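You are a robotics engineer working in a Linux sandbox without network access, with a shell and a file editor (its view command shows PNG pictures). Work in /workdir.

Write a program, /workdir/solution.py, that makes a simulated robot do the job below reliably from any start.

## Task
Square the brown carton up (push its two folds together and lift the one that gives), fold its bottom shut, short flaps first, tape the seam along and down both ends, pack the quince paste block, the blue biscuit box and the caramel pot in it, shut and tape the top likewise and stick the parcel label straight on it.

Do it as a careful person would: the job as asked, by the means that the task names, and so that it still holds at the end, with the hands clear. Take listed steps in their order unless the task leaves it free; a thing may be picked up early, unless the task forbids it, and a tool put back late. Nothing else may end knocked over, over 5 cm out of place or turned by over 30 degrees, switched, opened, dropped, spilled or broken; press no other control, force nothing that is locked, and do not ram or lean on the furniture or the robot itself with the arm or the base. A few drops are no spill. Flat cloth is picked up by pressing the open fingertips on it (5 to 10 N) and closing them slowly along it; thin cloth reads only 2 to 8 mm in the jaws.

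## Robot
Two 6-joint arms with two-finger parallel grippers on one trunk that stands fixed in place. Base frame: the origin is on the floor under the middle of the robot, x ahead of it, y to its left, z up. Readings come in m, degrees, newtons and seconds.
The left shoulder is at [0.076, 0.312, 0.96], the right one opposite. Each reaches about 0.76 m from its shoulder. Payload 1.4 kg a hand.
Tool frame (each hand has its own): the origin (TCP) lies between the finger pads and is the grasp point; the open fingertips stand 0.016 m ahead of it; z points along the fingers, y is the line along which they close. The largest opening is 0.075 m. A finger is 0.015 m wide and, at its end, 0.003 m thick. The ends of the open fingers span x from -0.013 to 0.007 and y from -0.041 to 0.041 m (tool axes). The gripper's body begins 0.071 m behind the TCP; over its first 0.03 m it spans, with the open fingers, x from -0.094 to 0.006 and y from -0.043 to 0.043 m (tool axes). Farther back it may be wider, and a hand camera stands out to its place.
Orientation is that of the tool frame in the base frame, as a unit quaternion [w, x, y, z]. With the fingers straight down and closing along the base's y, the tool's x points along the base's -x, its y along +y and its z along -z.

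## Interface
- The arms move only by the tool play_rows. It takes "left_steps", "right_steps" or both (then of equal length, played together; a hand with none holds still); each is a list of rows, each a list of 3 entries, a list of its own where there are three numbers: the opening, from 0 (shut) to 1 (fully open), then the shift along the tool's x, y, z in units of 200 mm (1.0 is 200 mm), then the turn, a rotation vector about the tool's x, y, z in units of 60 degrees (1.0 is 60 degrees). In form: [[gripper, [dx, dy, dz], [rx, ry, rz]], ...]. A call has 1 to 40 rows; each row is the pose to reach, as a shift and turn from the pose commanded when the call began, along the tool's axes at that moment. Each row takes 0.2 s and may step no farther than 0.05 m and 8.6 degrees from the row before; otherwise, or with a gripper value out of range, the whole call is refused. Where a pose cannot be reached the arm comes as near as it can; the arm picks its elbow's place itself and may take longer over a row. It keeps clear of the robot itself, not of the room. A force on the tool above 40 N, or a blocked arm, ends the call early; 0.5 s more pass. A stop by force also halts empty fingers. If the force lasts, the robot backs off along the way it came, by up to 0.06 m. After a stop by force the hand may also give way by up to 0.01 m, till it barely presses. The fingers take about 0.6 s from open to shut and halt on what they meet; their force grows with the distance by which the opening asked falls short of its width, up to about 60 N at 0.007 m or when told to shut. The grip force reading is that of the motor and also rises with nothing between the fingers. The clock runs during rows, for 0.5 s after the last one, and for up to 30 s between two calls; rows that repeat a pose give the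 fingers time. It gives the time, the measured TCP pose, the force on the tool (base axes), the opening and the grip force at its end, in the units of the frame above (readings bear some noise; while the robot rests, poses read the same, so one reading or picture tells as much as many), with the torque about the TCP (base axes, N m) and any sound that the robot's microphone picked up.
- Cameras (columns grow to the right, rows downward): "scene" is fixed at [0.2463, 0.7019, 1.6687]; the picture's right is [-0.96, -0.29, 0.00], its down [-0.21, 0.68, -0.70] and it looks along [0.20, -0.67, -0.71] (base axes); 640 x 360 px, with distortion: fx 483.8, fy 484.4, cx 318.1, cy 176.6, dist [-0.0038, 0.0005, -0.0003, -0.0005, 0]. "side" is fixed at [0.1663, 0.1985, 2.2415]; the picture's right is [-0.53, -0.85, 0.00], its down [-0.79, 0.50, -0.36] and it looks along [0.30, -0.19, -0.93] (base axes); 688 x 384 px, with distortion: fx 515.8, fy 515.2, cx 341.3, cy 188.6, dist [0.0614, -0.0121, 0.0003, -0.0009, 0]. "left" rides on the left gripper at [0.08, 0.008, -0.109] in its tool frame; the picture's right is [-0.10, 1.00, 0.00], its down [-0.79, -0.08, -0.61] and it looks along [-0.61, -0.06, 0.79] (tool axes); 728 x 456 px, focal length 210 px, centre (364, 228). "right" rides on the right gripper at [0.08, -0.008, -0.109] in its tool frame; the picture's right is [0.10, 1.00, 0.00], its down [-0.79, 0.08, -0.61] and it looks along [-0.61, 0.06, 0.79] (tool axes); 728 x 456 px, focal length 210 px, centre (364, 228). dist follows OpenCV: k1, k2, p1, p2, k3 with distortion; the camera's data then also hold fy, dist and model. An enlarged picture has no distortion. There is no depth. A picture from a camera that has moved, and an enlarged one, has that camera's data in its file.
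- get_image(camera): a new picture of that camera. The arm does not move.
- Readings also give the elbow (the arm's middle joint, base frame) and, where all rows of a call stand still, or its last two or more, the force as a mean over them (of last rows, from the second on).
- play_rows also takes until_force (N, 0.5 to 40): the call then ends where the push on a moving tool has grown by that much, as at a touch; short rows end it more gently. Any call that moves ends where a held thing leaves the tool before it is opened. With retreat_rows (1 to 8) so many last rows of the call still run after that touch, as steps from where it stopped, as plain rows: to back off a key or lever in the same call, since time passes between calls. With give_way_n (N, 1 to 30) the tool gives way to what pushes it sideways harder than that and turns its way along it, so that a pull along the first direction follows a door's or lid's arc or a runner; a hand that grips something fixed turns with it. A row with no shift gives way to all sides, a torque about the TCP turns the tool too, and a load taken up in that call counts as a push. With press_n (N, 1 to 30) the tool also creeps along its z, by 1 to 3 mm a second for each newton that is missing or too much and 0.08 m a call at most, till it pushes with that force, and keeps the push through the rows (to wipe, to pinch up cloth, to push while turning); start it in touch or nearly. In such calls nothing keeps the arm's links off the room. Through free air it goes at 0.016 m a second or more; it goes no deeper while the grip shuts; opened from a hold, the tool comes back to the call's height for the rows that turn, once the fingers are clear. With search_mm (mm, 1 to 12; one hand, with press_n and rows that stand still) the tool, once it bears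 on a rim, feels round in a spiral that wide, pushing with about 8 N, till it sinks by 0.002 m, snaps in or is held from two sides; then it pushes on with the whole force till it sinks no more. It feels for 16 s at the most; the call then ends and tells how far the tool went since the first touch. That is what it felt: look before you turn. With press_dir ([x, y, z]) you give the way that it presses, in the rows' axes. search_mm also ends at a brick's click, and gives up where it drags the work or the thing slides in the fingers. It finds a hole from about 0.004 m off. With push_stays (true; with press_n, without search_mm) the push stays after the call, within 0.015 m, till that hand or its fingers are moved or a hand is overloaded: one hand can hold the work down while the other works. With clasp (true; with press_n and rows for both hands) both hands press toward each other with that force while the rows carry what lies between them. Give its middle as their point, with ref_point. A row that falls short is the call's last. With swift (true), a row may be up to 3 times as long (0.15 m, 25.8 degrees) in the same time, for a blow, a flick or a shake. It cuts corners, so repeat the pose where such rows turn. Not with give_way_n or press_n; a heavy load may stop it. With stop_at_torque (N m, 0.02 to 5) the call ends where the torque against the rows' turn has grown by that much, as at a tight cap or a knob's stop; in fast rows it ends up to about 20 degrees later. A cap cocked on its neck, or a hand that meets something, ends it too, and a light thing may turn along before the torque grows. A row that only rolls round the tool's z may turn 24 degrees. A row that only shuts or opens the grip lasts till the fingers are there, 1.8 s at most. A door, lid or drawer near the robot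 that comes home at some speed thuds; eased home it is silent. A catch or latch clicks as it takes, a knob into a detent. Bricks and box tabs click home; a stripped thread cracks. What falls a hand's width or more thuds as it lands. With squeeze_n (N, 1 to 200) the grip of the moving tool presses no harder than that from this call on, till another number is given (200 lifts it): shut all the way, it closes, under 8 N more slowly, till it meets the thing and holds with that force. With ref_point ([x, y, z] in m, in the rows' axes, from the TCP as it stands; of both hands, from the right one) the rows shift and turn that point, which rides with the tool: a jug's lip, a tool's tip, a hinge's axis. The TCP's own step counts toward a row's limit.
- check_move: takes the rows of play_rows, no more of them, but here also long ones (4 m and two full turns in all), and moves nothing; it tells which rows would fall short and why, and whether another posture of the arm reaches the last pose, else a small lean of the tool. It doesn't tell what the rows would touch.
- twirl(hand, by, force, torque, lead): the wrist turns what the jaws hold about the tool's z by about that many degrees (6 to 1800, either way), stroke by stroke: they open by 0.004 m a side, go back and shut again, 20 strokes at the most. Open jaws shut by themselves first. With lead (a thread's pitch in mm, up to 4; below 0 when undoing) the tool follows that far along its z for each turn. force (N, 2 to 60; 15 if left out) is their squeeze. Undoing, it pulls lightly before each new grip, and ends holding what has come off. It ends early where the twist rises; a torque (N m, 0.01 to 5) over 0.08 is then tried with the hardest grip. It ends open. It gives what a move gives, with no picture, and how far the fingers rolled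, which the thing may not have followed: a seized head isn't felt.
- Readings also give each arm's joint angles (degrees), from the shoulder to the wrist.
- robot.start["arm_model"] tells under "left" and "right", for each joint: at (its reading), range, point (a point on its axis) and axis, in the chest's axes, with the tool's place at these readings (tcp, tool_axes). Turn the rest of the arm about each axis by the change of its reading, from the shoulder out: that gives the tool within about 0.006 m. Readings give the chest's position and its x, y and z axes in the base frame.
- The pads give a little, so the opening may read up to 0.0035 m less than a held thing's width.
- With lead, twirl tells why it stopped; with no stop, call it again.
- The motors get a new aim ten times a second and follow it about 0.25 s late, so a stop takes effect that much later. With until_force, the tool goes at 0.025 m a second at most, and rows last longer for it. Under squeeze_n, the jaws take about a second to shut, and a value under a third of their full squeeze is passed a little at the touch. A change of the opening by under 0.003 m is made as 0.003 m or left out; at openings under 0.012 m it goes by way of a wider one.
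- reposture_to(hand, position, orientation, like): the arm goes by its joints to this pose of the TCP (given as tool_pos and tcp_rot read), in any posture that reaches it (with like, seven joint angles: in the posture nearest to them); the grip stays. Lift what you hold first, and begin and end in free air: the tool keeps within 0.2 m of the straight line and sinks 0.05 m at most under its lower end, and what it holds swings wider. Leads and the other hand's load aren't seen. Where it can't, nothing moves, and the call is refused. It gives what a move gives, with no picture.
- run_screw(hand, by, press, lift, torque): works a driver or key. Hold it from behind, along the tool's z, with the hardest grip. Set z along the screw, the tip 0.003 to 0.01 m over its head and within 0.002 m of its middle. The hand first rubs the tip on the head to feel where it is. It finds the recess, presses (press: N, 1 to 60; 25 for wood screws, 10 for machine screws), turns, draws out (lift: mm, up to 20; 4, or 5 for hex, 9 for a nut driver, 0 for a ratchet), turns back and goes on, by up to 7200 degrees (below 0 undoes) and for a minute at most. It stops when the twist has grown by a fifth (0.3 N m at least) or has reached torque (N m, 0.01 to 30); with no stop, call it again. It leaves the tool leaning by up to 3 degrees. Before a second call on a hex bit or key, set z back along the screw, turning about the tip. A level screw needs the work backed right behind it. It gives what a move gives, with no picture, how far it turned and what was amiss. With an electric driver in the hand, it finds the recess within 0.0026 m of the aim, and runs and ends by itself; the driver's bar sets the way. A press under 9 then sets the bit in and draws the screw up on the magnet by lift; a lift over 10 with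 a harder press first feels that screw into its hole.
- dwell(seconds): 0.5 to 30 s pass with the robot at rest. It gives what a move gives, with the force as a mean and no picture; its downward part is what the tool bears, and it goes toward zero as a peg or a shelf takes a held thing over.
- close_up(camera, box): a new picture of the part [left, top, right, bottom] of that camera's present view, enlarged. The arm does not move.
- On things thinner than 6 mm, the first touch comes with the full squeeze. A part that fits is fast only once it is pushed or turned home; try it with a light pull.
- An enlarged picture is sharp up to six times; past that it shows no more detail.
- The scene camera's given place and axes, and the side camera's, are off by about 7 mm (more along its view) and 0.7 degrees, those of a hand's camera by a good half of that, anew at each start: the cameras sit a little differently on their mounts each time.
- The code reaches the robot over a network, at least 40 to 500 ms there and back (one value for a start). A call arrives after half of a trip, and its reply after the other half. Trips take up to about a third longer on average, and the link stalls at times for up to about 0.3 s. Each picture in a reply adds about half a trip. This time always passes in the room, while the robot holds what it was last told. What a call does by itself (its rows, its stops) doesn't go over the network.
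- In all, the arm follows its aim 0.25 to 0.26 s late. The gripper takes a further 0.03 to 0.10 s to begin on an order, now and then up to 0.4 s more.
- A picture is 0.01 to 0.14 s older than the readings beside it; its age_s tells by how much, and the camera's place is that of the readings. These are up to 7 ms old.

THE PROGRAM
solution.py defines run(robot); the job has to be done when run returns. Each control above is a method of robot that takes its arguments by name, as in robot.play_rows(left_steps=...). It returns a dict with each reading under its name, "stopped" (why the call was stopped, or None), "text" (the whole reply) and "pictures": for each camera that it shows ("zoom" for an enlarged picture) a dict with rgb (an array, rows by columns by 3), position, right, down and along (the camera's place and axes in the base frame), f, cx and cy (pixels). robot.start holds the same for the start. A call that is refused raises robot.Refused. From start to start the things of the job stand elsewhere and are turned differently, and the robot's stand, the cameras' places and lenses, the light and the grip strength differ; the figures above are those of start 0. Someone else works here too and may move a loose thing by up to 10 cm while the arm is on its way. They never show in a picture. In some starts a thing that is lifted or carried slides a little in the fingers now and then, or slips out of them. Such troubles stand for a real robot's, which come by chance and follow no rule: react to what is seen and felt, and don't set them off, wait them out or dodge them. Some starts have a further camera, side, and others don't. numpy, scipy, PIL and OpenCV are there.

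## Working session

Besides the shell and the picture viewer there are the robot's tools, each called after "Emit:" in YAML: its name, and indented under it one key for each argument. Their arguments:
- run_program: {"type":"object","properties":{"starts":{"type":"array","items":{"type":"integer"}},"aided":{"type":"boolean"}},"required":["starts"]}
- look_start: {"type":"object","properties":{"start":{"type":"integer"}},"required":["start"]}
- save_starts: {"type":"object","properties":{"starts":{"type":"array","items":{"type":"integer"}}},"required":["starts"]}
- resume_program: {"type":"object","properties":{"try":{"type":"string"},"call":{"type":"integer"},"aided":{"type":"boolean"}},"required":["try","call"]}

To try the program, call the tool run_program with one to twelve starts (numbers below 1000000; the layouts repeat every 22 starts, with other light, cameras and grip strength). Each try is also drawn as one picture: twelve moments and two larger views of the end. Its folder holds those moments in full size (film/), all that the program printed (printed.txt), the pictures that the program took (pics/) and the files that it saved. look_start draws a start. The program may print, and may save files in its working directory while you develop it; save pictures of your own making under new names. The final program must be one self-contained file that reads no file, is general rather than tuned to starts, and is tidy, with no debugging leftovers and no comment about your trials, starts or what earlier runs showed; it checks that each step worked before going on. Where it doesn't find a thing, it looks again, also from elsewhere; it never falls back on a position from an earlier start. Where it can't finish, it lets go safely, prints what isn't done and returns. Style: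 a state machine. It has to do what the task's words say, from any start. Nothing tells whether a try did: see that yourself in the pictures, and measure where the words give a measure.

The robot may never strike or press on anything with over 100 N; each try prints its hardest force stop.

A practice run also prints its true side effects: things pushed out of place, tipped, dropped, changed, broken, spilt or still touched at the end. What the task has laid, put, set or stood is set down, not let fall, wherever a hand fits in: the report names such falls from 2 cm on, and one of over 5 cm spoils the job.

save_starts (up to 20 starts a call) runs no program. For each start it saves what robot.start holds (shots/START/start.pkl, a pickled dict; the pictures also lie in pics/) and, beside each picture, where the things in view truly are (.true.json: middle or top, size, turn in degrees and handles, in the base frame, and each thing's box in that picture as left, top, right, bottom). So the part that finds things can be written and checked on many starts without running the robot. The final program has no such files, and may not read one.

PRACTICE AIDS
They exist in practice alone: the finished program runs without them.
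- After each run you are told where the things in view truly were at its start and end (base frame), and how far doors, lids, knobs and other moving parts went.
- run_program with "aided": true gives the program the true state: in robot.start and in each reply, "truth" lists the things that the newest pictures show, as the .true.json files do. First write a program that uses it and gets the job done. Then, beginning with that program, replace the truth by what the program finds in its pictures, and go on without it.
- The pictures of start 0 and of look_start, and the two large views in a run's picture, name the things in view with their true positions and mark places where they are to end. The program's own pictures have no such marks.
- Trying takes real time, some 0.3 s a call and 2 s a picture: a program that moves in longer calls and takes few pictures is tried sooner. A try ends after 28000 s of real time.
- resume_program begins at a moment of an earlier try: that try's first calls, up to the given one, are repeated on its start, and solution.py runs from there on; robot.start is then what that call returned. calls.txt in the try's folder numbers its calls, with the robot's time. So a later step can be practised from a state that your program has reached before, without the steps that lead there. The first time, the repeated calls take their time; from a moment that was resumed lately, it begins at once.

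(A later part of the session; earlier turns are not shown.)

```bash
cd /workdir/src; cat g_*.py h_*.py i_*.py
```

```text
# ================================================================ handling the goods

PACKING_TILT = {QUINCE: 0, BISCUITS: 0, POT: -30}
CARRYING_TILTS = (-50, -42, -30, -15, 0, 15, 30)
GOODS_SQUEEZE = 12
TABLE_TOP = block(np.eye(4), (0, 0, TABLE - 0.1), (3, 3, 0.2))


def goods_grip(name, tilt):
    """The left hand's pose over a thing's place: it closes across the thing and leans along it."""
    return at_point((0, 0, KINDS[name].size[2] - 0.024), rot(Y, -tilt) @ aim(-Z, X))


def footprint(name):
    """A thing's outline as balls."""
    length, width, height = KINDS[name].size
    if name == POT:
        return vec((0, 0, height / 2, width / 2))
    return vec(*[(x, y, height / 2, 0.003) for x in np.linspace(-1, 1, 7) * length / 2 for y in np.linspace(-1, 1, 3) * width / 2])


def open_carton(W):
    """The carton with flared short flaps as obstacles."""
    return [block(W, (0, 0, -0.015), (LONG + 0.01, SHORT + 0.01, HIGH + FLAP)), block(W, (0, 0, 0.045), (LONG + 0.09, SHORT, 0.04))]


def grasps(rig, name, place, tilts, blocks):
    """The ways to take a thing, best first, as (its frame, grip)."""
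    ways = []
    for yaw in np.arange(0, 360, 15) if name == POT else (place[2], place[2] + 180):
        for tilt in tilts:
            S, G = on_table((*place[:2], yaw)), goods_grip(name, tilt)
            room = rig.room("left", S @ G)
            if room > 3:
                gap = min(clearance(shifted(S @ G, up * Z), OPEN_HAND, blocks + [TABLE_TOP]) for up in (0, 0.02, 0.05))
                if gap > 0.004:
                    ways.append((min(room, 15) + 1000 * min(gap, 0.02) - abs(tilt) / 5, S, G))
    return [way[1:] for way in sorted(ways, key=lambda way: -way[0])]


def packing_spot(scene):
    """Where the carton stands, with its seam from right to left, to be packed and to have its short flaps folded."""
    return vec(max(0.425, 0.532 - scene.support((0.45, 0))), 0.01, 90)


def opening_spot(scene):
    """Where the flat carton has room for a hand at either fold."""
    return vec(np.clip(scene.places[LABEL][0] - 0.2, 0.42, 0.47), max(-0.11, scene.places[GUN][1] + 0.335), 0, 2)


def out_of_way(scene, name, place, margin=0.0):
    balls = footprint(name)
    return (apply(on_table(place), balls[:, :3])[:, 1] - balls[:, 3]).min() > opening_spot(scene)[1] + 0.275 + margin


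def ready(scene, name, place):
    """Whether a thing can be taken from there as it has to be held for packing."""
    blocks = scene.obstacles(name) + open_carton(rim_frame(packing_spot(scene), False))
    return bool(grasps(scene.rig, name, place, [PACKING_TILT[name]], blocks))


def free_spot(scene, name, G, for_packing):
    """Where a thing held with this grip can be set down beside the work area, or None."""
    blocks, here = scene.obstacles(name), scene.places[name]
    if scene.box is not None:
        blocks += open_carton(scene.rim())
    roomy = scene.support((0.5, 0.33)) > 0.03
    outward = -1 if name == POT and roomy else 1
    spots = [vec(x, y, yaw) for x in np.arange(0.28, 0.73, 0.01) for y in np.arange(0.2, 0.46, 0.015) if scene.support((x, y)) > 0.028
             for yaw in range(-90, 270, 30)]
    for spot in sorted(spots, key=lambda s: 2 * abs(s[1] - 0.33) - outward * s[0] + 0.1 * norm(s[:2] - here[:2]) + 0.08 * abs(sind(s[2]))):
        S = on_table(spot)
        if (out_of_way(scene, name, spot, 0.008) and clearance(S, footprint(name), blocks) > (0.028 if roomy else 0.016)
                and scene.rig.room("left", S @ G) > 4 and clearance(S @ G, OPEN_HAND, blocks) > 0.008
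                and (not for_packing or ready(scene, name, spot))):
            return spot
    return None


def hover(scene, hand, name, choose, width):
    """Brings the open hand over a thing, following it if it has moved; returns the thing's frame and the grip."""
    rig = scene.rig
    for _ in range(4):
        way = choose(scene.places[name])
        if way is None:
            raise Trouble(f"the {name} can't be taken where it is")
        S, G = way
        rig.travel({hand: width}, **{hand: [rig.eased(hand, shifted(S @ G, up * Z)) for up in (0.16, 0.11)]})
        for up, allowed in ((0.11, 0.02), (0.045, 0.006)):
            before = scene.places[name]
            if up < 0.1:
                above = rig.eased(hand, shifted(S @ G, up * Z))
                rig.move(hand, above)
                rig.settle(**{hand: above})
            found = scene.see(name, [rig.look(hand)])
            moved = scene.places[name] - before
            if not found or norm(moved[:2]) > allowed:
                rig.move(hand, rig.eased(hand, shifted(S @ G, 0.15 * Z)))
                if not found:
                    scene.seek(name)
                break
            S = on_table((*scene.places[name][:2], heading(S[:3, 0]) + (0 if name == POT else wrap(moved[2], 180))))
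        else:
            return S, G
    raise Trouble(f"the {name} doesn't stay in its place")


def take(scene, hand, name, choose, thickness, squeeze):
    rig = scene.rig
    S, G = hover(scene, hand, name, choose, min(0.075, thickness + 0.035))
    rig.move(hand, rig.eased(hand, shifted(S @ G, 0.025 * Z)), S @ G, step=0.015)
    rig.settle(within=0.003, **{hand: S @ G})
    rig.jaws(squeeze, **{hand: 0})
    if not -0.006 < rig.opening(hand) - thickness < 0.005:
        raise Trouble(f"the {name} is not in the jaws")
    return S, G


def set_aside(scene, name, for_packing):
    """Carries a thing, as low as the others allow, to a free spot; tells whether it had a way to do so."""
    rig, plan = scene.rig, {}

    def choose(place):
        blocks = scene.obstacles(name) + (open_carton(scene.rim()) if scene.box is not None else [])
        for S, G in grasps(rig, name, place, CARRYING_TILTS, blocks)[:5]:
            plan["spot"] = free_spot(scene, name, G, for_packing)
            if plan["spot"] is not None:
                return S, G
        return None
    if choose(scene.places[name]) is None:
        return False
    S, G = take(scene, "left", name, choose, KINDS[name].size[1], GOODS_SQUEEZE)
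    E = on_table(plan["spot"])
    turn = rig.motors("left", E @ G)[5] - rig.motors("left", S @ G)[5]
    about = min((wrap(plan["spot"][2] - heading(S[:3, 0])) + k for k in (-360, 0, 360)), key=lambda a: abs(a - turn))
    way = [placed(*(S[:3, 3] + s * (E[:3, 3] - S[:3, 3])), heading(S[:3, 0]) + s * about) for s in np.linspace(0, 1, 9)]
    free = min(min(clearance(T, footprint(name), scene.obstacles(name)), clearance(T @ G, OPEN_HAND, scene.obstacles(name))) for T in way[1:])
    lift = 0.02 if free > 0.012 else 0.065
    if rig.move("left", *[rig.eased("left", shifted(T @ G, lift * Z)) for T in way], carrying=True):
        raise Trouble(f"the {name} has slipped")
    rig.settle(left=shifted(E @ G, lift * Z))
    rig.move("left", shifted(rig.cmd["left"], -(lift + 0.002) * Z), step=0.015)
    rig.jaws(left=0.075)
    rig.move("left", shifted(E @ G, 0.04 * Z), rig.eased("left", shifted(E @ G, 0.12 * Z)))
    scene.places[name] = plan["spot"]
    if not scene.see(name, [rig.look("left")]):
        scene.seek(name)
    return True


def draw_near(scene, name):
    """Drags a thing that is too far to be taken toward the left shoulder, with the fingertips on its top."""
    rig, place = scene.rig, scene.places[name]
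    top = vec(*place[:2], TABLE + KINDS[name].size[2])
    out = unit((top - arm_base("left")) * (1, 1, 0))
    R = aim(out - 2 * Z, -Z)
    way = [at_point(top + d * out, R) for d in np.linspace(0.003, -0.1, 6)]
    above = rig.eased("left", shifted(way[0], 0.03 * Z))
    rig.travel({"left": 0.025}, left=[rig.eased("left", shifted(way[2], 0.14 * Z)), above])
    rig.settle(left=above)
    rig.move("left", rig.eased("left", way[0]), *[rig.order("left", T, -4 * Z - min(k, 1) * 3 * out) for k, T in enumerate(way)], step=0.012)
    rig.move("left", rig.eased("left", shifted(way[-1], 0.1 * Z)))
    scene.places[name] = place - 0.09 * out
    if not scene.see(name, [rig.look("left")]):
        scene.seek(name)


def clear_table(scene):
    """Sets the goods beside the work area; where there is room, so that they can be taken for packing."""
    for _ in range(10):
        todo = sorted(GOODS, key=lambda name: -scene.places[name][1])
        waiting = [name for name in todo if not out_of_way(scene, name, scene.places[name])]
        if not waiting:
            return
        if any(set_aside(scene, name, True) for name in waiting) or any(set_aside(scene, name, False) for name in waiting):
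            continue
        far = max(waiting, key=lambda name: norm(scene.places[name][:2] - arm_base("left")[:2]))
        if norm(scene.places[far][:2] - arm_base("left")[:2]) > 0.45:
            draw_near(scene, far)
        elif not any(set_aside(scene, name, False) for name in todo[::-1] if name not in waiting):
            break
    raise Trouble("the goods are still in the way")


# ================================================================ squaring the carton up


def drag_flat(scene):
    """Slides the flat carton to the opening spot under the fingertips of both hands."""
    rig, start, goal = scene.rig, scene.tube, opening_spot(scene)
    corner = vec(goal[0], min(start[1] + 0.02, goal[1]), *goal[2:])

    def hands(x, up=0.0, force=None):
        tips = {h: apply(on_table(x), (0, y, 0.01 + up)) for h, y in (("left", 0.135), ("right", -0.1))}
        return {h: rig.order(h, at_point(p, aim(toward(heading(p - arm_base(h)), 62), -Z)), force) for h, p in tips.items()}
    rig.travel({h: 0 for h in HANDS}, **hands(start, 0.08))
    way = [hands(a + s * (b - a), 0, min(4, 100 * s * norm((b - a)[:2])) * toward(heading(b - a)) - 7 * Z)
           for a, b in ((start, corner), (corner, goal)) for s in np.linspace(0, 1, 4)]
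    rig.go(hands(start), *way, hands(goal), hands(goal, 0.08), step=0.015)


def square_up(scene):
    """Pushes the folds together, lifts the right one, and leans the tube so far past square that it springs back to square."""
    rig, F = scene.rig, on_table(scene.tube)
    ex, ey, rest = F[:3, 0], F[:3, 1], scene.tube[3]
    left_fold, hinge = apply(F, (0, 0.175, 0)), apply(F, (0, -0.035, CARD))

    def leaning(degrees):
        return aim(sind(degrees) * ey - cosd(degrees) * Z, -ex)

    def corner(a):
        return hinge + SHORT * (sind(a) * Z - cosd(a) * ey)

    def notch(a, width, behind):
        """The upper fingertip lies on the top wall and the lower one behind the corner."""
        return at_point(corner(a) + behind * ey + CARD * Z, leaning(np.interp(a, (95, 135), (36, 8))), vec(0, width / 2, 0.016))

    def pushing(a, width, ahead, down):
        return {"left": rig.order("left", L, -ahead * ey - 4 * Z), "right": rig.order("right", notch(a, width, min(0.037, 1.24 * width)), ahead * ey - down * Z)}

    def held_fold():
        return apply(rig.tool("left"), (0, 0.003, 0.016)) - 0.003 * ey

    def reached(width):
        """The corner's angle, from the length of the diagonal between the hands."""
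        span = apply(rig.tool("right"), (0, width / 2, 0.016)) - min(0.037, 1.24 * width) * ey - CARD * Z - held_fold()
        return math.degrees(math.acos(np.clip(((span @ ey) ** 2 + span[2] ** 2 - LONG ** 2 - SHORT ** 2) / (2 * LONG * SHORT), -1, 1)))

    L = at_point(left_fold + 0.003 * ey, leaning(-36), vec(0, 0.003, 0.016))
    R = at_point(corner(rest) - 0.01 * ey - 0.008 * Z, leaning(36), vec(0, -0.009, 0.016))

    def beside(gap, up):
        return {"left": shifted(L, gap * ey + up * Z), "right": shifted(R, -gap * ey + up * Z)}
    rig.travel({"left": 0, "right": 0.012}, **beside(0.02, 0.05))
    rig.go(beside(0.02, -0.008), beside(-0.005, -0.012), step=0.008)
    L, R = (shifted(T, (rig.tool(h) - T)[2, 3] * Z) for h, T in zip(HANDS, (L, R)))
    lifting = ((8, 0), (9, 0.002), (14, 0.008), (14, 0.016), (14, 0.026), (12, 0.04), (9, 0.06), (7, 0.08))
    rig.go(*[{"left": rig.order("left", L, -push * ey - 4 * Z),
              "right": rig.order("right", shifted(R, up * Z + (SHORT - math.sqrt(SHORT ** 2 - up ** 2)) * ey), push * ey + 0.5 * Z)}
             for push, up in lifting], pushing(48, 0.012, 6, 1.5), step=0.006)
    print('   lifted %.0f'%reached(0.012)); rig.look('scene'); show_truth(rig)
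    if reached(0.012) < 25:
        raise Trouble("the folds don't give")
    hinge = hinge + ey * ((held_fold() - hinge) @ ey - LONG)
    rig.go(*[{**pushing(a, width, ahead, down), "width": {"right": width}} for a, width, ahead, down in
             ((54, 0.028, 6, 3), (70, 0.035, 5, 3.5), (82, 0.041, 4.5, 5))], step=0.008)
    print('   85: %.0f'%reached(0.041)); rig.look('scene'); show_truth(rig)
    L = turned(L, ex, -9, apply(L, TIP))
    for ahead in (5, 6.5, 8, 10):
        rig.go(pushing(101, 0.05, ahead, 1.2 * ahead), step=0.008, widths={"right": 0.05})
        print('   101: %.0f'%reached(0.05)); rig.look('scene'); show_truth(rig)
        if reached(0.05) > 96:
            break
    else:
        raise Trouble("the tube doesn't go past square")
    hinge = hinge + ey * ((held_fold() - hinge) @ ey - LONG)
    rig.go(pushing(101, 0.05, 3, 15), step=0.01)
    L = rig.tool("left")
    rig.move("left", shifted(L, 0.02 * ey + 0.015 * Z), shifted(L, 0.06 * ey + 0.06 * Z), shifted(L, 0.08 * ey + 0.16 * Z))

    def pressing(a, down, ahead=0.0):
        return rig.order("right", notch(a, 0.075, 0.037), ahead * ey - down * Z)
    rig.move("right", *[pressing(a, np.interp(a, (95, 110, 140), (15, 11, 6)), np.interp(a, (95, 110), (3, 0))) for a in np.linspace(105, 138, 6)],
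             step=0.01, width=0.075)
    rig.wait(20)
    rig.move("right", *[pressing(a, 3) for a in np.linspace(130, 92, 6)], shifted(pressing(92, 0), 0.06 * Z), step=0.01)


def stand_up(scene):
    """Takes the tube by its upper bottom flap and stands it bottom up on the packing spot."""
    rig, square = scene.rig, scene.tube[3]
    C = on_table(scene.tube) @ FLAT_TO_TUBE
    hinge = flap_frame("back", "bottom", 0, square)[0]
    E = pose((*packing_spot(scene)[:2], TABLE + FLAP + HIGH / 2), rot(Y, 90)) @ pose((0, -hinge[1] / 2, 0))
    corners = np.concatenate(panels(np.eye(4), square, {}))

    def hand(s, clear, approach):
        F = pose(blend(C, E, s)[:3, 3], rot(Z, -s * s * scene.tube[2]) @ C[:3, :3] @ rot(Y, 90 * s))
        F = shifted(F, (TABLE + clear - apply(F, corners)[:, 2].min()) * Z)
        G = pose(hinge - 0.037 * X + 0.01 * Y, aim(toward(approach), cross(toward(approach), Z)))
        return F @ turned(G, Y, max(18 - 90 * s, sind(90 * s) - 8 * cosd(90 * s)), hinge)
    approach = max(range(30, 56, 4), key=lambda a: min(min(rig.room("right", hand(s, 0.02, a)) for s in (0, 0.3, 0.6, 1)),
                                                       rig.room("right", hand(0, -0.012, a) @ pose(-0.07 * Z))))
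    P = hand(0, 0, approach)
    A = shifted(P, -0.012 * Z)
    before = rig.eased("right", A @ pose(-0.08 * Z))
    rig.travel({"right": 0.045}, right=[shifted(before, 0.12 * Z), before])
    rig.move("right", A, step=0.015)
    rig.settle(right=A)
    rig.jaws(15, right=0)
    if rig.opening("right") < 0.001:
        raise Trouble("the flap is not in the jaws")
    if rig.move("right", P, *[hand(s, 0.025, approach) for s in np.linspace(0.1, 1, 10)], step=0.02, turn=6, carrying=True):
        raise Trouble("the carton has slipped")
    rig.move("right", hand(1, 0.005, approach), hand(1, -0.003, approach), step=0.008)
    rig.jaws(right=0.03)
    rig.move("right", rig.eased("right", rig.cmd["right"] @ pose(-0.085 * Z)))


# ================================================================ folding the flaps
# All in the rim frame. A flap's angle is 0 upright and 90 shut; let go, it springs back by nearly half.

STRAIGHT_EDGE, SLOPED_EDGE = vec(0.006, 0, 0.016), vec(-0.011, 0, 0.016)   # the fingertips' two corners
HOOKING_TIP = STRAIGHT_EDGE + 0.018 * Y
FOLDED = (52, 60, 52, 60)


def lean_axes(along, across, camera):
    """Fingers that point down, leaning along and across the seam, with the camera at this heading."""
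    return aim(vec(math.tan(math.radians(along)), math.tan(math.radians(across)), -1), toward(camera))


def flap_normal(out, a):
    return cosd(a) * out + sind(a) * Z


def on_flap(out, a, along, off=0.0):
    """A point off the outer face of the flap on the side `out`, so far along from its hinge."""
    hinge = out * (LONG + CARD) / 2 - 0.004 * Z if out[0] else out * (SHORT + CARD) / 2
    return hinge + along * (cosd(a) * Z - sind(a) * out) + (CARD / 2 + off) * flap_normal(out, a)


def from_end(hand, lean):
    s = side_of(hand)
    return rot(X, -lean) @ aim((-s * sind(60), 0, -cosd(60)), s * X)


def arrive(scene, widths, **poses):
    """Brings the hands down to their poses, making sure on the way that the carton is still in its place."""
    rig = scene.rig
    rig.travel(widths, **{h: [rig.eased(h, shifted(T, up * Z)) for up in (0.1, 0.06)] for h, T in poses.items()})
    scene.confirm_box(list(poses))
    poses = {h: rig.eased(h, T) for h, T in poses.items()}
    rig.go(poses, step=0.015)
    rig.settle(**poses)


def fold_short_flaps(scene):
    """The inner finger of each hand folds a short flap; the jaws end astride the far long flap."""
    rig, W = scene.rig, scene.rim()
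    first = {"left": scene.box[5], "right": scene.box[7]}

    def folding(share, off=0.0, push=1.0):
        stage = {}
        for h in HANDS:
            out, R, a = side_of(h) * X, from_end(h, 15), first[h] + share * (105 - first[h])
            point = vec(np.interp(a, (20, 60), (-0.011, 0.006)), np.sign(R[1, 1]) * 0.039, 0.016)
            T = W @ at_point(on_flap(out, a, np.interp(a, (0, 30, 90), (0.052, 0.058, 0.048)), off) - 0.034 * Y, R, point)
            force = push * np.interp(a, (first[h], first[h] + 15, 105), (2, 4.5, 5.5))
            stage[h] = rig.order(h, T, -force * W[:3, :3] @ flap_normal(out, a - 15 * sind(2 * min(a, 90))), point)
        return stage
    arrive(scene, {h: 0.075 for h in HANDS}, **folding(0, 0.02, 0))
    rig.go(*map(folding, np.linspace(0, 1, 10)), step=0.008, turn=4, squeeze_n=20)


def fold_first_long_flap(scene):
    """Leans the far long flap over the short ones, hands it over to the left fingers and presses it shut."""
    rig, W = scene.rig, scene.rim()

    def astride(hand, lean, up, x=0.06, force=0.0):
        p = -Y * (SHORT + CARD) / 2 + side_of(hand) * x * X + up * (rot(X, -lean) @ Z)
        return rig.order(hand, W @ at_point(p, from_end(hand, lean), STRAIGHT_EDGE), -force * Z)

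    def pressing(a, lean, force=0.0):
        R = rot(X, -lean) @ aim((-1, 0, -1), X)
        point = vec(0.006, -np.sign(R[1, 1]) * 0.017, 0.016)
        return rig.order("left", W @ at_point(on_flap(-Y, a, 0.05) + 0.03 * X, R, point), -force * Z, point)
    rig.go(*[{**{h: astride(h, lean, up, force=5) for h in HANDS}, "width": {h: width for h in HANDS}}
             for lean, up, width in ((28, -0.006, 0.035), (48, 0, 0.016))], step=0.008, turn=4)
    rig.move("right", astride("right", 52, 0.004, force=6), width=0, step=0.008, squeeze_n=25)
    rig.jaws(right=0)
    if rig.opening("right") < 0.001:
        raise Trouble("the long flap is not in the jaws")
    rig.move("left", astride("left", 46, 0.022, 0.065), astride("left", 44, 0.04, 0.135), width=0.02, step=0.01)
    over = shifted(pressing(46, 5), 0.012 * Z)
    rig.move("left", shifted(astride("left", 30, 0.045, 0.135), 0.04 * Z), shifted(over, 0.03 * Z), over, width=0.034, step=0.02)
    rig.settle(left=over)
    rig.move("left", pressing(46, 5, 2), pressing(50, 5, 7), step=0.008)
    rig.move("right", astride("right", 50, 0.022, 0.065), astride("right", 48, 0.04, 0.135),
             shifted(astride("right", 40, 0.045, 0.14), 0.05 * Z), width=0.02, step=0.01)
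    rig.move("left", pressing(62, 3, 10), pressing(76, 0, 11), pressing(90, -6, 14), step=0.008)
    rig.wait(3)
    rig.move("left", pressing(85, -4), pressing(55, 0), shifted(pressing(45, 0), 0.06 * Z), step=0.012)


def flap_pinch(a):
    """The right hand's pose on the left long flap, which leans by this angle."""
    return turned(pose((-0.078, 0.072, 0.035), lean_axes(50, 0, 180)), X, a, vec(0, 0.072, 0))


def on_left_flap(a):
    """The left hand over that flap: one fingertip lies on it, the other is hooked behind its edge."""
    return at_point(on_flap(Y, a, 0.05) + 0.01 * X, aim(toward(-35, 47), -Z), HOOKING_TIP)


def carry_by_flap(scene, spot):
    """Slides and turns the carton to a spot by the upright long flap on its left, and keeps hold of that."""
    rig, W, goal, G = scene.rig, scene.rim(), rim_frame(spot, scene.legs), flap_pinch(scene.box[6])
    before = rig.eased("right", W @ G @ pose(-0.075 * Z))
    rig.travel({"right": 0.04}, right=[rig.eased("right", shifted(before, 0.05 * Z)), before])
    scene.confirm_box(["right"])
    rig.move("right", W @ G, step=0.015)
    rig.settle(right=W @ G)
    rig.jaws(40, right=0)
    if rig.opening("right") < 0.001:
        raise Trouble("the flap is not in the jaws")
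    if rig.move("right", *[blend(W, goal, s) @ G for s in np.linspace(0.1, 1, 10)], step=0.02, turn=6, carrying=True):
        raise Trouble("the flap has slipped")
    rig.settle(right=goal @ G)
    scene.box = vec(*spot, *scene.box[3:])


def fold_second_long_flap(scene):
    """Leans the flap that the right hand holds, hands it over to the left fingers and presses it shut."""
    rig, W = scene.rig, scene.rim()

    def pressing(a, force=0.0, up=0.0):
        return rig.order("left", shifted(W @ on_left_flap(a), up * Z), -force * Z, HOOKING_TIP)
    rig.move("right", *[rig.order("right", W @ flap_pinch(a), -min(8, 4 + a / 8) * Z) for a in np.linspace(scene.box[6], 54, 6)], step=0.01, turn=5)
    rig.look('scene'); show_truth(rig, 'leaned'); status(rig)
    slid = apply(rig.tool("right") @ inv(flap_pinch(0)), on_flap(Y, 0, 0.05)) - apply(W, on_flap(Y, 48, 0.05))
    print('slid', fm(1000 * slid))
    W = shifted(W, (slid @ W[:3, 1]) * W[:3, 1])
    over = pressing(48, up=slid[2] + 0.016)
    rig.travel({"left": 0.036}, left=[rig.eased("left", shifted(over, 0.06 * Z - 0.03 * W[:3, 0] + 0.03 * W[:3, 1])), over])
    rig.settle(left=over)
    rig.move("left", pressing(48, 2), pressing(52, 7), step=0.008)
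    rig.look('scene'); show_truth(rig, 'taken'); status(rig)
    rig.move("right", W @ flap_pinch(54), step=0.01)
    rig.jaws(right=0.018)
    rig.move("right", *[rig.eased("right", W @ shifted(flap_pinch(52), d)) for d in (vec(-0.02, -0.01, 0.01), vec(-0.06, -0.025, 0.025), vec(-0.06, -0.05, 0.07))], step=0.012)
    rig.look('scene'); show_truth(rig, 'out'); status(rig)
    rig.move("left", pressing(62, 10), pressing(76, 11), pressing(90, 14), step=0.008)
    rig.wait(3)
    rig.look('scene'); show_truth(rig, 'shut'); status(rig)
    rig.move("left", pressing(85), pressing(55), pressing(45, up=0.06), step=0.012)
```

```bash
cd /workdir/src; cat j_*.py; echo ------; cat x4.py x5.py; echo -----; cat devtools.py; echo; echo ------; cat off.py
```

```text
# ================================================================ taping

RIDING = ROLLER + CARD / 2
GUN_WAY = ((0.14, -0.042, 80), (0.122, 0.022, 78), (-0.095, 0.014, 45), (-0.127, 0.016, 45), (-0.12, -0.052, 45))
GUN_BALLS = vec((0, 0, 0, 0.03), (-0.014, 0.02, 0, 0.028), (-0.109, 0.058, 0, 0.06))


def over_seam(x, y, z, toward_heading, pitch):
    return at_point((x, y, z), aim(toward(toward_heading, pitch), -Z), STRAIGHT_EDGE)


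def taping_spot(scene):
    """Where the right arm can lead the gun over the whole seam, clear of the feeder, with the carton well on the table."""
    rig, feeder = scene.rig, scene.obstacles()
    poses = [("right", gun_at(*way) @ GUN_GRIP) for way in GUN_WAY] + [("right", flap_pinch(54))]
    poses += [("left", on_left_flap(90)), ("left", over_seam(-0.055, 0, 0, -12, 50))]
    best = (-99, None)
    for spot in itertools.product(np.arange(0.39, 0.485, 0.01), np.arange(-0.23, -0.09, 0.02), range(-22, 11, 3)):
        W = rim_frame(spot, scene.legs)
        merit = min(10, 200 * (scene.support(spot) - 0.075), 400 * (clearance(W @ gun_at(*GUN_WAY[0]), GUN_BALLS, feeder) - 0.002))
        for hand, T in poses:
            if merit > best[0]:
                merit = min(merit, rig.room(hand, W @ T) + (1 if hand == "right" else 4))
        best = max(best, (merit, spot), key=lambda b: b[0])
    print('   spot', fm(best[1], 2), '%.1f' % best[0])
    return vec(*best[1])


class Gun:
    """The tape gun in the right hand; moves put its roller at (x, z) over the seam, with the handle at a rise."""

    def __init__(self, scene):
        self.scene, self.rig, self.home = scene, scene.rig, scene.places[GUN]
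        self.grip, self.bias, self.W = GUN_GRIP, np.zeros(3), scene.rim()

    def fetch(self):
        rig = self.rig
        S, self.grip = take(self.scene, "right", GUN, lambda place: (on_table(place), GUN_ON_TABLE @ GUN_GRIP), 0.022, 200)
        self.grip = inv(S @ GUN_ON_TABLE) @ rig.tool("right")
        rig.load["right"] = (4.5 * Z, apply(inv(self.grip), (-0.115, 0.05, 0)))
        if rig.move("right", *[rig.order("right", shifted(S @ GUN_ON_TABLE @ self.grip, up * Z)) for up in (0.03, 0.1, 0.2)], step=0.02, carrying=True):
            raise Trouble("the gun has slipped")

    def follow(self):
        """Sees by the handle's end how the gun has slid in the jaws."""
        view, T = self.rig.look("right"), self.rig.tool("right") @ inv(self.grip)
        slid, votes = fit([view], lambda x: [([apply(T, HANDLE_END + x)], (RED,), (OTHER, TOP, WHITE, CARDBOARD, BLUE))],
                          np.zeros(3), (0.015, 0.003, 0.015), (50, 30, 15, 8, 4, 3))
        print(' slid', fm(1000 * slid, 1), votes, end='')
        if agreement(votes[0]) < 0.4 or slid[2] > 0.008:
            raise Trouble("the gun has slipped")
        self.grip = pose((-slid[0], 0, -min(0, slid[2]))) @ self.grip

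    def order(self, x, z, rise, push=(0, 0), aside=0.0):
        T, roller = self.W @ shifted(gun_at(x, z, rise), self.bias + aside * Y) @ self.grip, inv(self.grip)[:3, 3]
        return self.rig.order("right", T, self.W[:3, :3] @ vec(push[0], 0, push[1]), roller, 1.5)

    def roller(self):
        return (inv(self.W) @ self.rig.tool("right") @ inv(self.grip))[:3, 3]

    def to(self, x, z, rise, push=(0, 0), tries=1, step=0.006, **others):
        """Moves the roller and learns from where it gets to; along a push, the carton decides where that is."""
        for _ in range(tries):
            stop = self.rig.go({"right": self.order(x, z, rise, push), **others}, step=step, turn=3, carrying=True)
            off = (vec(x, 0, z) - self.roller()) * (not push[0], 1, not push[1])
            print('  %.0f,%.0f' % (1000 * x, 1000 * z), fm(1000 * self.roller()), self.rig.heard.count('rip'), stop or '', end=';')
            if stop == "slipped":
                raise Trouble("the gun has slipped")
            self.bias = np.clip(self.bias + 0.7 * off, -0.035, 0.035)
            if np.abs(off).max() < 0.004:
                break

    def stick(self, place, direction, forces, **others):
        """Presses harder and harder till the tape is heard to rip off its roll; returns a push that is enough."""
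        before = self.rig.heard.count("rip")
        for force in forces:
            self.to(*place, force * vec(*direction), **others)
            if self.rig.heard.count("rip") > before:
                return (force + 1.5) * vec(*direction)
        raise Trouble("the tape doesn't stick")

    def put_back(self):
        rig = self.rig
        P = on_table(self.home) @ GUN_ON_TABLE @ self.grip
        rig.travel(carrying=True, right=rig.order("right", shifted(P, 0.16 * Z)))
        rig.move("right", rig.order("right", shifted(P, 0.02 * Z)), step=0.02)
        rig.load["right"] = None
        rig.move("right", shifted(P, -0.002 * Z), step=0.008)
        rig.jaws(right=0.055)
        rig.move("right", shifted(P, 0.05 * Z), rig.eased("right", shifted(P, 0.16 * Z)), step=0.02)


def hold_seam(scene, force=23):
    """Presses both long flaps shut with a left fingertip on either side of the seam."""
    rig, W = scene.rig, scene.rim()

    def holding(z, down, ahead=0.0):
        return rig.order("left", W @ over_seam(-0.055, 0, z, -12, 50), ahead * W[:3, 0] - down * Z, STRAIGHT_EDGE)
    arrive(scene, {"left": 0.066}, left=holding(0.05, 0))
    rig.go(*[{"left": holding(z, down), "width": {"left": width}} for z, down, width in
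             ((0.034, 0, 0.06), (0.03, 6, 0.052), (0.022, 12, 0.044), (0.012, 16, 0.036), (0.002, force, 0.03))], step=0.008, turn=4)
    print('   hold', fm(1000 * apply(inv(W) @ rig.tool('left'), STRAIGHT_EDGE)))
    return lambda ahead, z=0.002, down=force: holding(z, down, ahead)


def lay_tape(scene, gun, holding):
    """Rolls the tape up the far wall, along the seam and down the near wall, and cuts it."""
    rig, W, end = scene.rig, scene.rim(), LONG / 2 + CARD + ROLLER
    gun.W, rig.heard = W, []

    def anchor(z, down=0.0, x=0.0, y=0.058, back=0.0):
        return rig.order("left", W @ over_seam(x, y, z, -55, 32), -down * Z - back * W[:3, 0], STRAIGHT_EDGE)

    def roll_top(*places):
        for x in places:
            gun.to(x, RIDING, np.interp(x, (-0.09, 0.04), (45, 76)), (0, -11))
    rig.move("right", gun.order(0.15, 0.03, 64), gun.order(0.14, -0.04, 80), step=0.02)
    gun.follow()
    gun.to(0.128, -0.052, 80, tries=3)
    push = gun.stick((end, -0.052, 80), (-1, 0), (4, 7, 9, 11), left=holding(6))
    for z, tries in ((-0.05, 1), (-0.031, 2), (-0.014, 3)):
        gun.to(end, z, 80, push, tries)
    gun.to(end, -0.012, 80, (-1, 0), step=0.012, left=holding(0))
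    gun.W = shifted(gun.W, np.clip(gun.roller()[0] - end, -0.01, 0.01) * W[:3, 0])
    gun.to(0.124, 0.022, 78, tries=2)
    gun.to(0.102, 0.022, 76, tries=3)
    roll_top(0.1, 0.08, 0.06, 0.045)
    rig.move("left", holding(0, down=2), holding(0, 0.03, 0), anchor(0.04, x=-0.08, y=0.09), step=0.015)
    rig.move("left", anchor(0.03), anchor(0.002), anchor(0.002, 16), width=0, step=0.015)
    gun.follow()
    roll_top(0.02, -0.01, -0.04, -0.07, -0.095)
    gun.W = shifted(gun.W, np.clip(gun.roller()[2] - RIDING, -0.008, 0.008) * Z)
    gun.bias = vec(-0.003, gun.bias[1] / 2, -0.006)
    gun.to(-0.1, 0.02, 45, step=0.012)
    gun.follow()
    gun.to(-0.129, 0.018, 45)
    gun.to(-0.126, -0.032, 44, tries=2)
    gun.to(-end + 0.002, -0.033, 44, (0.5, 0))
    push = gun.stick((-end, -0.032, 44), (1, 0), (2.5, 4, 5.5, 7, 8.5), left=anchor(0.002, 18, back=3))
    for z, tries in ((-0.026, 2), (-0.016, 3), (-0.035, 1), (-0.05, 2)):
        gun.to(-end, z, 44, push, tries)
    for rise in (52, 58, 64, 70):
        gun.to(-end, -0.05, rise, push)
        if "snap" in rig.heard:
            break
    rig.go({"right": gun.order(-0.15, -0.04, 55), "left": anchor(0.002)}, {"right": gun.order(-0.14, 0.03, 45), "left": anchor(0.03)},
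           {"left": anchor(0.06, x=-0.05, y=0.14)}, step=0.02)
    rig.move("right", gun.order(0, 0.04, 45, aside=-0.15))
------
def look_box(scene,tag,*exp):
    scene.home(); box_err(scene,tag,scene.see_box(vec(*exp))); mark(scene,tag)
def shut(scene,k):
    fold_short_flaps(scene); fold_first_long_flap(scene); look_box(scene,'first'+k,*scene.box[:4],52,60,0,60)
    spot=taping_spot(scene); carry_by_flap(scene,spot)
    fold_second_long_flap(scene); look_box(scene,'long'+k,*scene.box[:4],*FOLDED)
def tape(scene,k):
    rig=scene.rig
    gun=Gun(scene); gun.fetch()
    rig.travel(carrying=True,right=gun.order(0.12,0.03,50,aside=-0.15)); gun.follow()
    holding=hold_seam(scene)
    box_err(scene,'held',scene.see_box(vec(*scene.box[:4],90,90,90,90),['left'])); gun.W=scene.rim()
    lay_tape(scene,gun,holding); print()
    gun.put_back(); look_box(scene,'taped'+k,*scene.box[:4],90,90,90,90)
def run(robot):
    scene,rig,_=begin(robot)
    try:
        if not RESUME:
            scene.survey(POSTURES); print('edge %.0f'%(1000*(0.45-scene.support((0.45,-0.1))))); clear_table(scene); scene.home(); things(scene)
            scene.see_tube(scene.tube,(0.03,0.03,10,1e-3))
            drag_flat(scene); scene.home(); tube_err(scene,'dragged',scene.see_tube(opening_spot(scene),(0.03,0.03,10,1e-3))); mark(scene,'dragged')
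            square_up(scene); scene.home(); tube_err(scene,'square',scene.see_tube(vec(*scene.tube[:3],90))); mark(scene,'square')
            stand_up(scene); look_box(scene,'stands',*packing_spot(scene),90,*UPRIGHT)
        shut(scene,'B'); tape(scene,'B')
    except Trouble as e: print('TROUBLE',e)
def look_box(scene,tag,*exp):
    scene.home(); box_err(scene,tag,scene.see_box(vec(*exp))); mark(scene,tag)
def shut(scene,k):
    fold_short_flaps(scene); fold_first_long_flap(scene); look_box(scene,'first'+k,*scene.box[:4],52,60,0,60)
    spot=taping_spot(scene); carry_by_flap(scene,spot)
    fold_second_long_flap(scene); look_box(scene,'long'+k,*scene.box[:4],*FOLDED)
def tape(scene,k):
    rig=scene.rig
    gun=Gun(scene); gun.fetch()
    rig.travel(carrying=True,right=gun.order(0.12,0.03,50,aside=-0.15)); gun.follow()
    holding=hold_seam(scene)
    box_err(scene,'held',scene.see_box(vec(*scene.box[:4],90,90,90,90),['left'])); gun.W=scene.rim()
    lay_tape(scene,gun,holding); print()
    gun.put_back(); look_box(scene,'taped'+k,*scene.box[:4],90,90,90,90)
def run(robot):
    scene,rig,_=begin(robot)
    try:
        if not RESUME:
            scene.survey(POSTURES); print('edge %.0f'%(1000*(0.45-scene.support((0.45,-0.1))))); clear_table(scene); scene.home(); things(scene)
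            scene.see_tube(scene.tube,(0.03,0.03,10,1e-3))
            drag_flat(scene); scene.home(); tube_err(scene,'dragged',scene.see_tube(opening_spot(scene),(0.03,0.03,10,1e-3))); mark(scene,'dragged')
            square_up(scene); scene.home(); tube_err(scene,'square',scene.see_tube(vec(*scene.tube[:3],90))); mark(scene,'square')
            stand_up(scene); look_box(scene,'stands',*packing_spot(scene),90,*UPRIGHT)
        tape(scene,'B'); W=scene.rim()
        T=view_pose(rig,'left',apply(W,(.1085,0,-.03)),W[:3,:3]@vec(-.35,-.6,-.6),.2,.93); print(T[0]); rig.travel(left=T[1]); save_views([rig.look('left')],'far'); scene.home()
    except Trouble as e: print('TROUBLE',e)
-----

# ---------------------------------------------------------------- DEV ONLY
import pickle, zlib, base64, copy, traceback, time
from PIL import Image
np.set_printoptions(precision=4, suppress=True, linewidth=200)


class Spy:
    def __init__(self, robot, n):
        self._r = robot; self.n = n; self.start = robot.start; self.Refused = robot.Refused; self.last = None; self.th = {}; self.fresh = {}
    def __getattr__(self, name):
        f = getattr(self._r, name)
        def g(**k):
            r = f(**k); self.n += 1; self.last = r; self.th.update({t['name']: t for t in r.get('truth') or []}); self.fresh.update({t['name']: t for t in r.get('truth') or []} if name in ('get_image', 'close_up') else {})
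            extra = [l for l in r['text'].split('\n') if 'left the tool' not in l and not any(l.startswith(p) for p in ('t:', 'left_', 'right_', 'chest', 'taken', 'left joints allow', 'right joints allow', 'stops so far')) and 'times; it has' not in l and not l.startswith('heard: rip')]
            if extra and name not in ('check_move','reposture_to'): print('   [%d %s]' % (self.n, name), ' | '.join(extra).replace('; the commanded pose is now the measured one','')[:200])
            return r
        return g

def plain(o):
    return o
SAVED = {}
def mark(scene, name, extra=None):
    rig = scene.rig; keep = rig.robot; rig.robot = None; ov = scene.overview; rgb = ov.rgb; ov.rgb = None; ov.colours = np.zeros(ov.colours.shape, np.uint8)
    SAVED[name] = zlib.compress(pickle.dumps(dict(n=keep.n, rig=rig.__dict__, scene={k: v for k, v in scene.__dict__.items() if k not in ('rig', 'overview')}, ov=ov.__dict__, extra=extra)))
    rig.robot = keep; ov.rgb = rgb
    pickle.dump(SAVED, open('marks.pkl', 'wb'))
    print('MARK', name, keep.n, 't', rig.now.get('t'))

def begin(robot):
    st = pickle.loads(zlib.decompress(base64.b64decode(RESUME))) if RESUME else None
    rig = Rig.__new__(Rig)
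    spy = Spy(robot, st['n'] if st else 0)
    scene = Scene(rig)
    if st:
        rig.__dict__.update(st['rig']); rig.robot = spy; scene.__dict__.update(st['scene'])
        scene.overview = View.__new__(View); scene.overview.__dict__.update(st['ov'])
    else:
        rig.__init__(spy)
    return scene, rig, (st['extra'] if st else None)

def save(view, name, extra=None):
    Image.fromarray(view.rgb).save(name + '.png'); pickle.dump(dict(T=view.T, f=view.f, c=view.c, camera=view.camera, extra=extra), open(name + '.pkl', 'wb'))

def status(rig, tag='', hands=HANDS):
    out = []
    for h in hands:
        T = rig.tool(h); C = rig.cmd[h]
        out.append('%s p%s e%s %.1fd F%s o%.1f' % (h[0].upper(), fm(T[:3, 3] * 1000), fm((T[:3, 3] - C[:3, 3]) * 1000), angle_between(T, C), fm(rig.now[h+'_wrist_force']), rig.opening(h) * 1000))
    print(tag, ' | '.join(out))

def fm(v, d=0):
    return '(' + ','.join(('%.' + str(d) + 'f') % a for a in v) + ')'

def zoom_at(rig, camera, p, half, name=None):
    z = rig.zoom(rig.look(camera), p, half)
    if name: save(z, name)
    return z

def truth(rig):
    return {t['name']: t for t in rig.now.get('truth') or []}

def true_carton(th, square=None):
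    if not isinstance(th, dict): th = truth(th)
    for n in ('left', 'right', 'back'):
        t = th.get(f'brown carton {n} wall')
        if t: square = t['now'] if n != 'back' else 180 - t['now']
    if square is None: square = 90
    A, B, fl = [], [], {}
    for n, t in th.items():
        w = n.split()
        if n == 'brown carton': A.append(vec(0, 0, -0.07175)); B.append(t['centre'])
        elif n.endswith('wall'):
            m, _, o, _ = wall_frame(w[2], square); A.append(m + o * CARD / 2); B.append(t['centre'])
        elif n.endswith('flap'):
            h, _, d, _, _ = flap_frame(w[2], w[3], t['now'], square); A += [h, h + d * FLAP / 2]; B += [t['pivot'], t['centre']]; fl[w[2], w[3]] = t['now']
    A, B = np.array(A), np.array(B)
    if len(A) < 3: return None, square, fl
    R = Rotation.align_vectors(B - B.mean(0), A - A.mean(0))[0].as_matrix()
    T = pose(B.mean(0) - R @ A.mean(0), R)
    true_carton.res = np.abs(apply(T, A) - B).max()
    return T, square, fl

def show_truth(rig, tag=''):
    T, sq, fl = true_carton(rig)
    if T is None: print(tag, 'T: ?'); return
    print(tag, 'T: sq%.1f' % sq, ' '.join('%s%s=%.0f' % (k[0][0], k[1][0], v) for k, v in sorted(fl.items()) if abs(v) > 0.9), 'p' + fm(T[:3, 3] * 1000), 'x' + fm(T[:3, 0], 2), 'y' + fm(T[:3, 1], 2))

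def view_pose(rig, hand, target, direction, dist, floor=0.80):
    best = None
    for roll in range(0, 360, 10):
        for off in (0, 10, 20, 28):
            for sw in (-30, -15, 0, 15, 30):
                d = rot(X, sw) @ rot(Y, -off) @ Z
                d0 = unit(direction)
                A = aim(d0, rot(d0, roll) @ unit(np.cross(d0, vec(0.3, 0.5, 0.2))))
                R = A @ aim(d, X).T
                T = pose(vec(*target) - d0 * dist - R @ vec(0.08, 0, -0.109), R)
                low = min(apply(T, p)[2] for p in [(0, .045, .016), (0, -.045, .016), (-.094, .045, -.07), (-.094, -.045, -.07), (0.1, 0, -0.11)])
                s = min(rig.room(hand, T), 15) - abs(sw) * 0.1 - max(0, floor - low) * 2000
                if best is None or s > best[0]: best = (s, T)
    return best

PAL=np.uint8([(120,0,120),(60,90,130),(200,160,100),(255,255,255),(40,40,40),(255,0,0),(0,0,255),(255,200,0),(0,255,0)])
TRUE_NAME={QUINCE:'quince paste block',BISCUITS:'blue biscuit box',POT:'caramel pot',GUN:'red tape gun',LABEL:'parcel label'}
def true_place(th,name):
    if name==FLAT:
        T=true_carton(th)[0]@inv(FLAT_TO_TUBE); return vec(T[0,3],T[1,3],heading(T[:3,0]))
    t=th.get(TRUE_NAME[name])
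    return vec(np.nan,np.nan,np.nan) if t is None else vec(*t['centre'][:2],t['yaw']+(90 if name==LABEL else 0))
def wrap3(d,kind): return vec(d[0],d[1],wrap(d[2],kind.period))

def save_views(views, name, extra=None):
    pickle.dump(([dict(v.__dict__) for v in views], extra), open(name + '.pkl', 'wb'))
def things(scene, tag=''):
    th = scene.rig.robot.th
    print(tag, ' '.join('%s%s%s' % (n[0].upper(), fm(p * (1000, 1000, 1)), 'e' + fm(wrap3(p - true_place(th, n), KINDS[n]) * (1000, 1000, n != POT))) for n, p in scene.places.items() if n in GOODS))

def tube_err(scene, tag, share=None):
    T, sq, fl = true_carton(scene.rig.robot.fresh); F = T @ inv(FLAT_TO_TUBE)
    t = vec(F[0, 3], F[1, 3], heading(F[:3, 0]), sq)
    print(tag, 'tube', fm(scene.tube * (1000, 1000, 1, 1)), 'e', fm((scene.tube - t) * (1000, 1000, 1, 1)), 'tilt%.0f' % math.degrees(math.acos(min(1, F[2, 2]))), '' if share is None else 'a%.2f' % share)
def true_box(th, hd):
    T, sq, fl = true_carton(th)
    end = 'top' if T[2, 0] > 0 else 'bottom'; up = T[:3, 0] * np.sign(T[2, 0])
    mid = apply(T, (0, -cosd(sq) * SHORT / 2, 0)) + up * HIGH / 2
    h = hd + wrap(heading(T[:3, 1]) - hd, 180); R = rot(Z, h)
    ang = [fl.get((max(WALLS, key=lambda w: (T[:3, :3] @ wall_frame(w, sq)[2]) @ (R @ d)), end), np.nan) for d in (-Y, X, Y, -X)]
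    u = T[:3, :3] @ wall_frame('left', sq)[1]; u = R.T @ u; u = u * np.sign(u[1])
    return vec(mid[0], mid[1], h, math.degrees(math.atan2(u[1], -u[0])), *ang), mid[2], math.degrees(math.acos(min(1, up[2])))
def box_err(scene, tag, share=None):
    t, z, tilt = true_box(scene.rig.robot.fresh, scene.box[2]); k = (1000, 1000, 1, 1, 1, 1, 1, 1)
    print(tag, 'box', fm(t * k), 'e', fm((scene.box - t) * k), ('z%.0f tilt%.0f' % (1000 * z, tilt)) if tilt > 1.5 else '', '' if share is None else 'a%.2f' % share)
_views = Scene.views
def _v(self, *a, **k):
    self.rig.robot.fresh = {}
    v = _views(self, *a, **k); save_views(v, 'v%03d' % self.rig.robot.n, dict(self.rig.robot.fresh)); return v
Scene.views = _v

------
import os,pickle,json,glob,sys
for p in sorted(glob.glob('/workdir/src/?_*.py'))+['/workdir/src/devtools.py']: exec(compile(open(p).read(),p,'exec'))
def start(i): return pickle.load(open(f'/workdir/shots/{i}/start.pkl','rb'))
def true0(i):
    th={}
    for f in glob.glob(f'/workdir/shots/{i%22}/pics/*.true.json')+glob.glob(f'/workdir/shots/{i%22+22}/pics/*.true.json'):
        for t in json.load(open(f))['things']: th.setdefault(t['name'],t)
    return th
def rundir(n):
    a=str(n).split(':'); return glob.glob(f'/workdir/runs/{int(a[0]):03d}_'+('start'+a[1] if len(a)>1 else '*'))[0]
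def loadv(n,name):
    b=rundir(n)+'/'+name
    v=View.__new__(View); v.camera='scene'; v.__dict__.update(pickle.load(open(b+'.pkl','rb'))); v.rgb=np.array(Image.open(b+'.png').convert('RGB')); return v
def loadp(path):
    d=json.load(open(path.replace('.png','.json'))); d['rgb']=np.array(Image.open(path).convert('RGB')); return View(d,path.split('_')[-1][:-4])
def ortho(v,origin,ex,ey,xr,yr,res,grid=0.02):
    """image columns along ex, rows along -ey"""
    xs=np.arange(xr[0],xr[1],res); ys=np.arange(yr[1],yr[0],-res)
    P=np.asarray(origin)+xs[None,:,None]*ex+ys[:,None,None]*ey
    uv=v.project(P).astype('f4'); im=cv2.remap(v.rgb,uv[...,0],uv[...,1],cv2.INTER_LINEAR)
    im=np.clip((im/255.)**0.7*255*1.15,0,255).astype('u1')
    if grid:
        for g in np.arange(math.ceil(xr[0]/grid),xr[1]/grid):
            c=int(round((g*grid-xr[0])/res))
            if c<im.shape[1]: im[::5,c]=(255,255,0); cv2.putText(im,'%d'%round(g*grid*1000),(c+1,10),0,0.35,(255,255,255),1)
        for g in np.arange(math.ceil(yr[0]/grid),yr[1]/grid):
            r=int(round((yr[1]-g*grid)/res))
            if r<im.shape[0]: im[r,::5]=(255,255,0); cv2.putText(im,'%d'%round(g*grid*1000),(1,r-1),0,0.35,(255,255,255),1)
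    return im
def put(ims,cols=2,out='/tmp/m.png'):
    h=max(i.shape[0] for i in ims); w=max(i.shape[1] for i in ims)
    W=np.zeros((h*((len(ims)+cols-1)//cols),w*cols,3),'u1')
    for j,i in enumerate(ims): W[(j//cols)*h:(j//cols)*h+i.shape[0],(j%cols)*w:(j%cols)*w+i.shape[1]]=i if i.ndim==3 else i[...,None]
    Image.fromarray(W).save(out)
def mkview(d):
    v=View.__new__(View); v.__dict__.update(d); return v
def survey(n):
    V,th=pickle.load(open(rundir(n)+'/survey.pkl','rb')); return [mkview(d) for d in V],th
def line(im,v,P,col,closed=True):
    P=np.asarray(P)
    if (apply(inv(v.T),P)[:,2]>0.03).all(): cv2.polylines(im,[np.int32(np.clip(v.project(P),-3000,3000)*16)],closed,col,1,cv2.LINE_AA,4)
def draw_truth(v,th):
    im=v.rgb.copy()
    for n,t in th.items():
        if 'carton' in n or 'size' not in t or 'gun' in n or 'feeder' in n: continue
        s=vec(*t['size'])/2; R=rot(Z,t['yaw']); c=np.array(t['centre'])
        line(im,v,[c+R@(s*(a,b,1)) for a,b in ((1,1),(1,-1),(-1,-1),(-1,1))],(0,255,0))
    C,sq,fl=true_carton(th)
    for w,e in FLAPS:
        if w in ('back','left') or sq>20:
            h,a,d,n,wd=flap_frame(w,e,fl.get((w,e),0),sq); line(im,v,apply(C,[h+a*wd/2,h+a*wd/2+d*FLAP,h-a*wd/2+d*FLAP,h-a*wd/2]),(255,255,0))
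    return im
def state(n,markname):
    st=pickle.loads(zlib.decompress(pickle.load(open(rundir(n)+'/marks.pkl','rb'))[markname]))
    rig=Rig.__new__(Rig); rig.__dict__.update(st['rig']); scene=Scene(rig); scene.__dict__.update(st['scene']); scene.overview=mkview(st['ov'])
    s0=start(0); rig.seat={h:inv(forward(h,np.delete(s0[h+'_joint angles'],2)))@View(s0['pictures'][h],h).T for h in HANDS}
    return scene,rig
def rebuild(rig,path,camera=None):
    v=loadp(path); cam=v.camera=camera or v.camera; zoomed='zoom' in path
    if cam in HANDS:
        v.seat=rig.seat[cam]; v.joints=inverse(cam,v.T@inv(v.seat)); v.T=rig.true_pose(cam,v.joints)@rig.mount[cam]@v.seat
    else: v.T=rig.mount[cam]@v.seat
    v.colours,_=colours_of(v,rig.table_tone.get(cam) if zoomed else None); return v
def pics(n,cam): return sorted(glob.glob(f'{rundir(n)}/pics/*_{cam}.png'))
def drawn(v,bodies,cls=False):
    im=PAL[v.colours].copy() if cls else v.rgb.copy(); o=outline(v,v.T,bodies)
    if o:
        for p in o[3]: cv2.circle(im,tuple(np.int32(np.round(p))),1,(0,255,0),-1)
    return im
```

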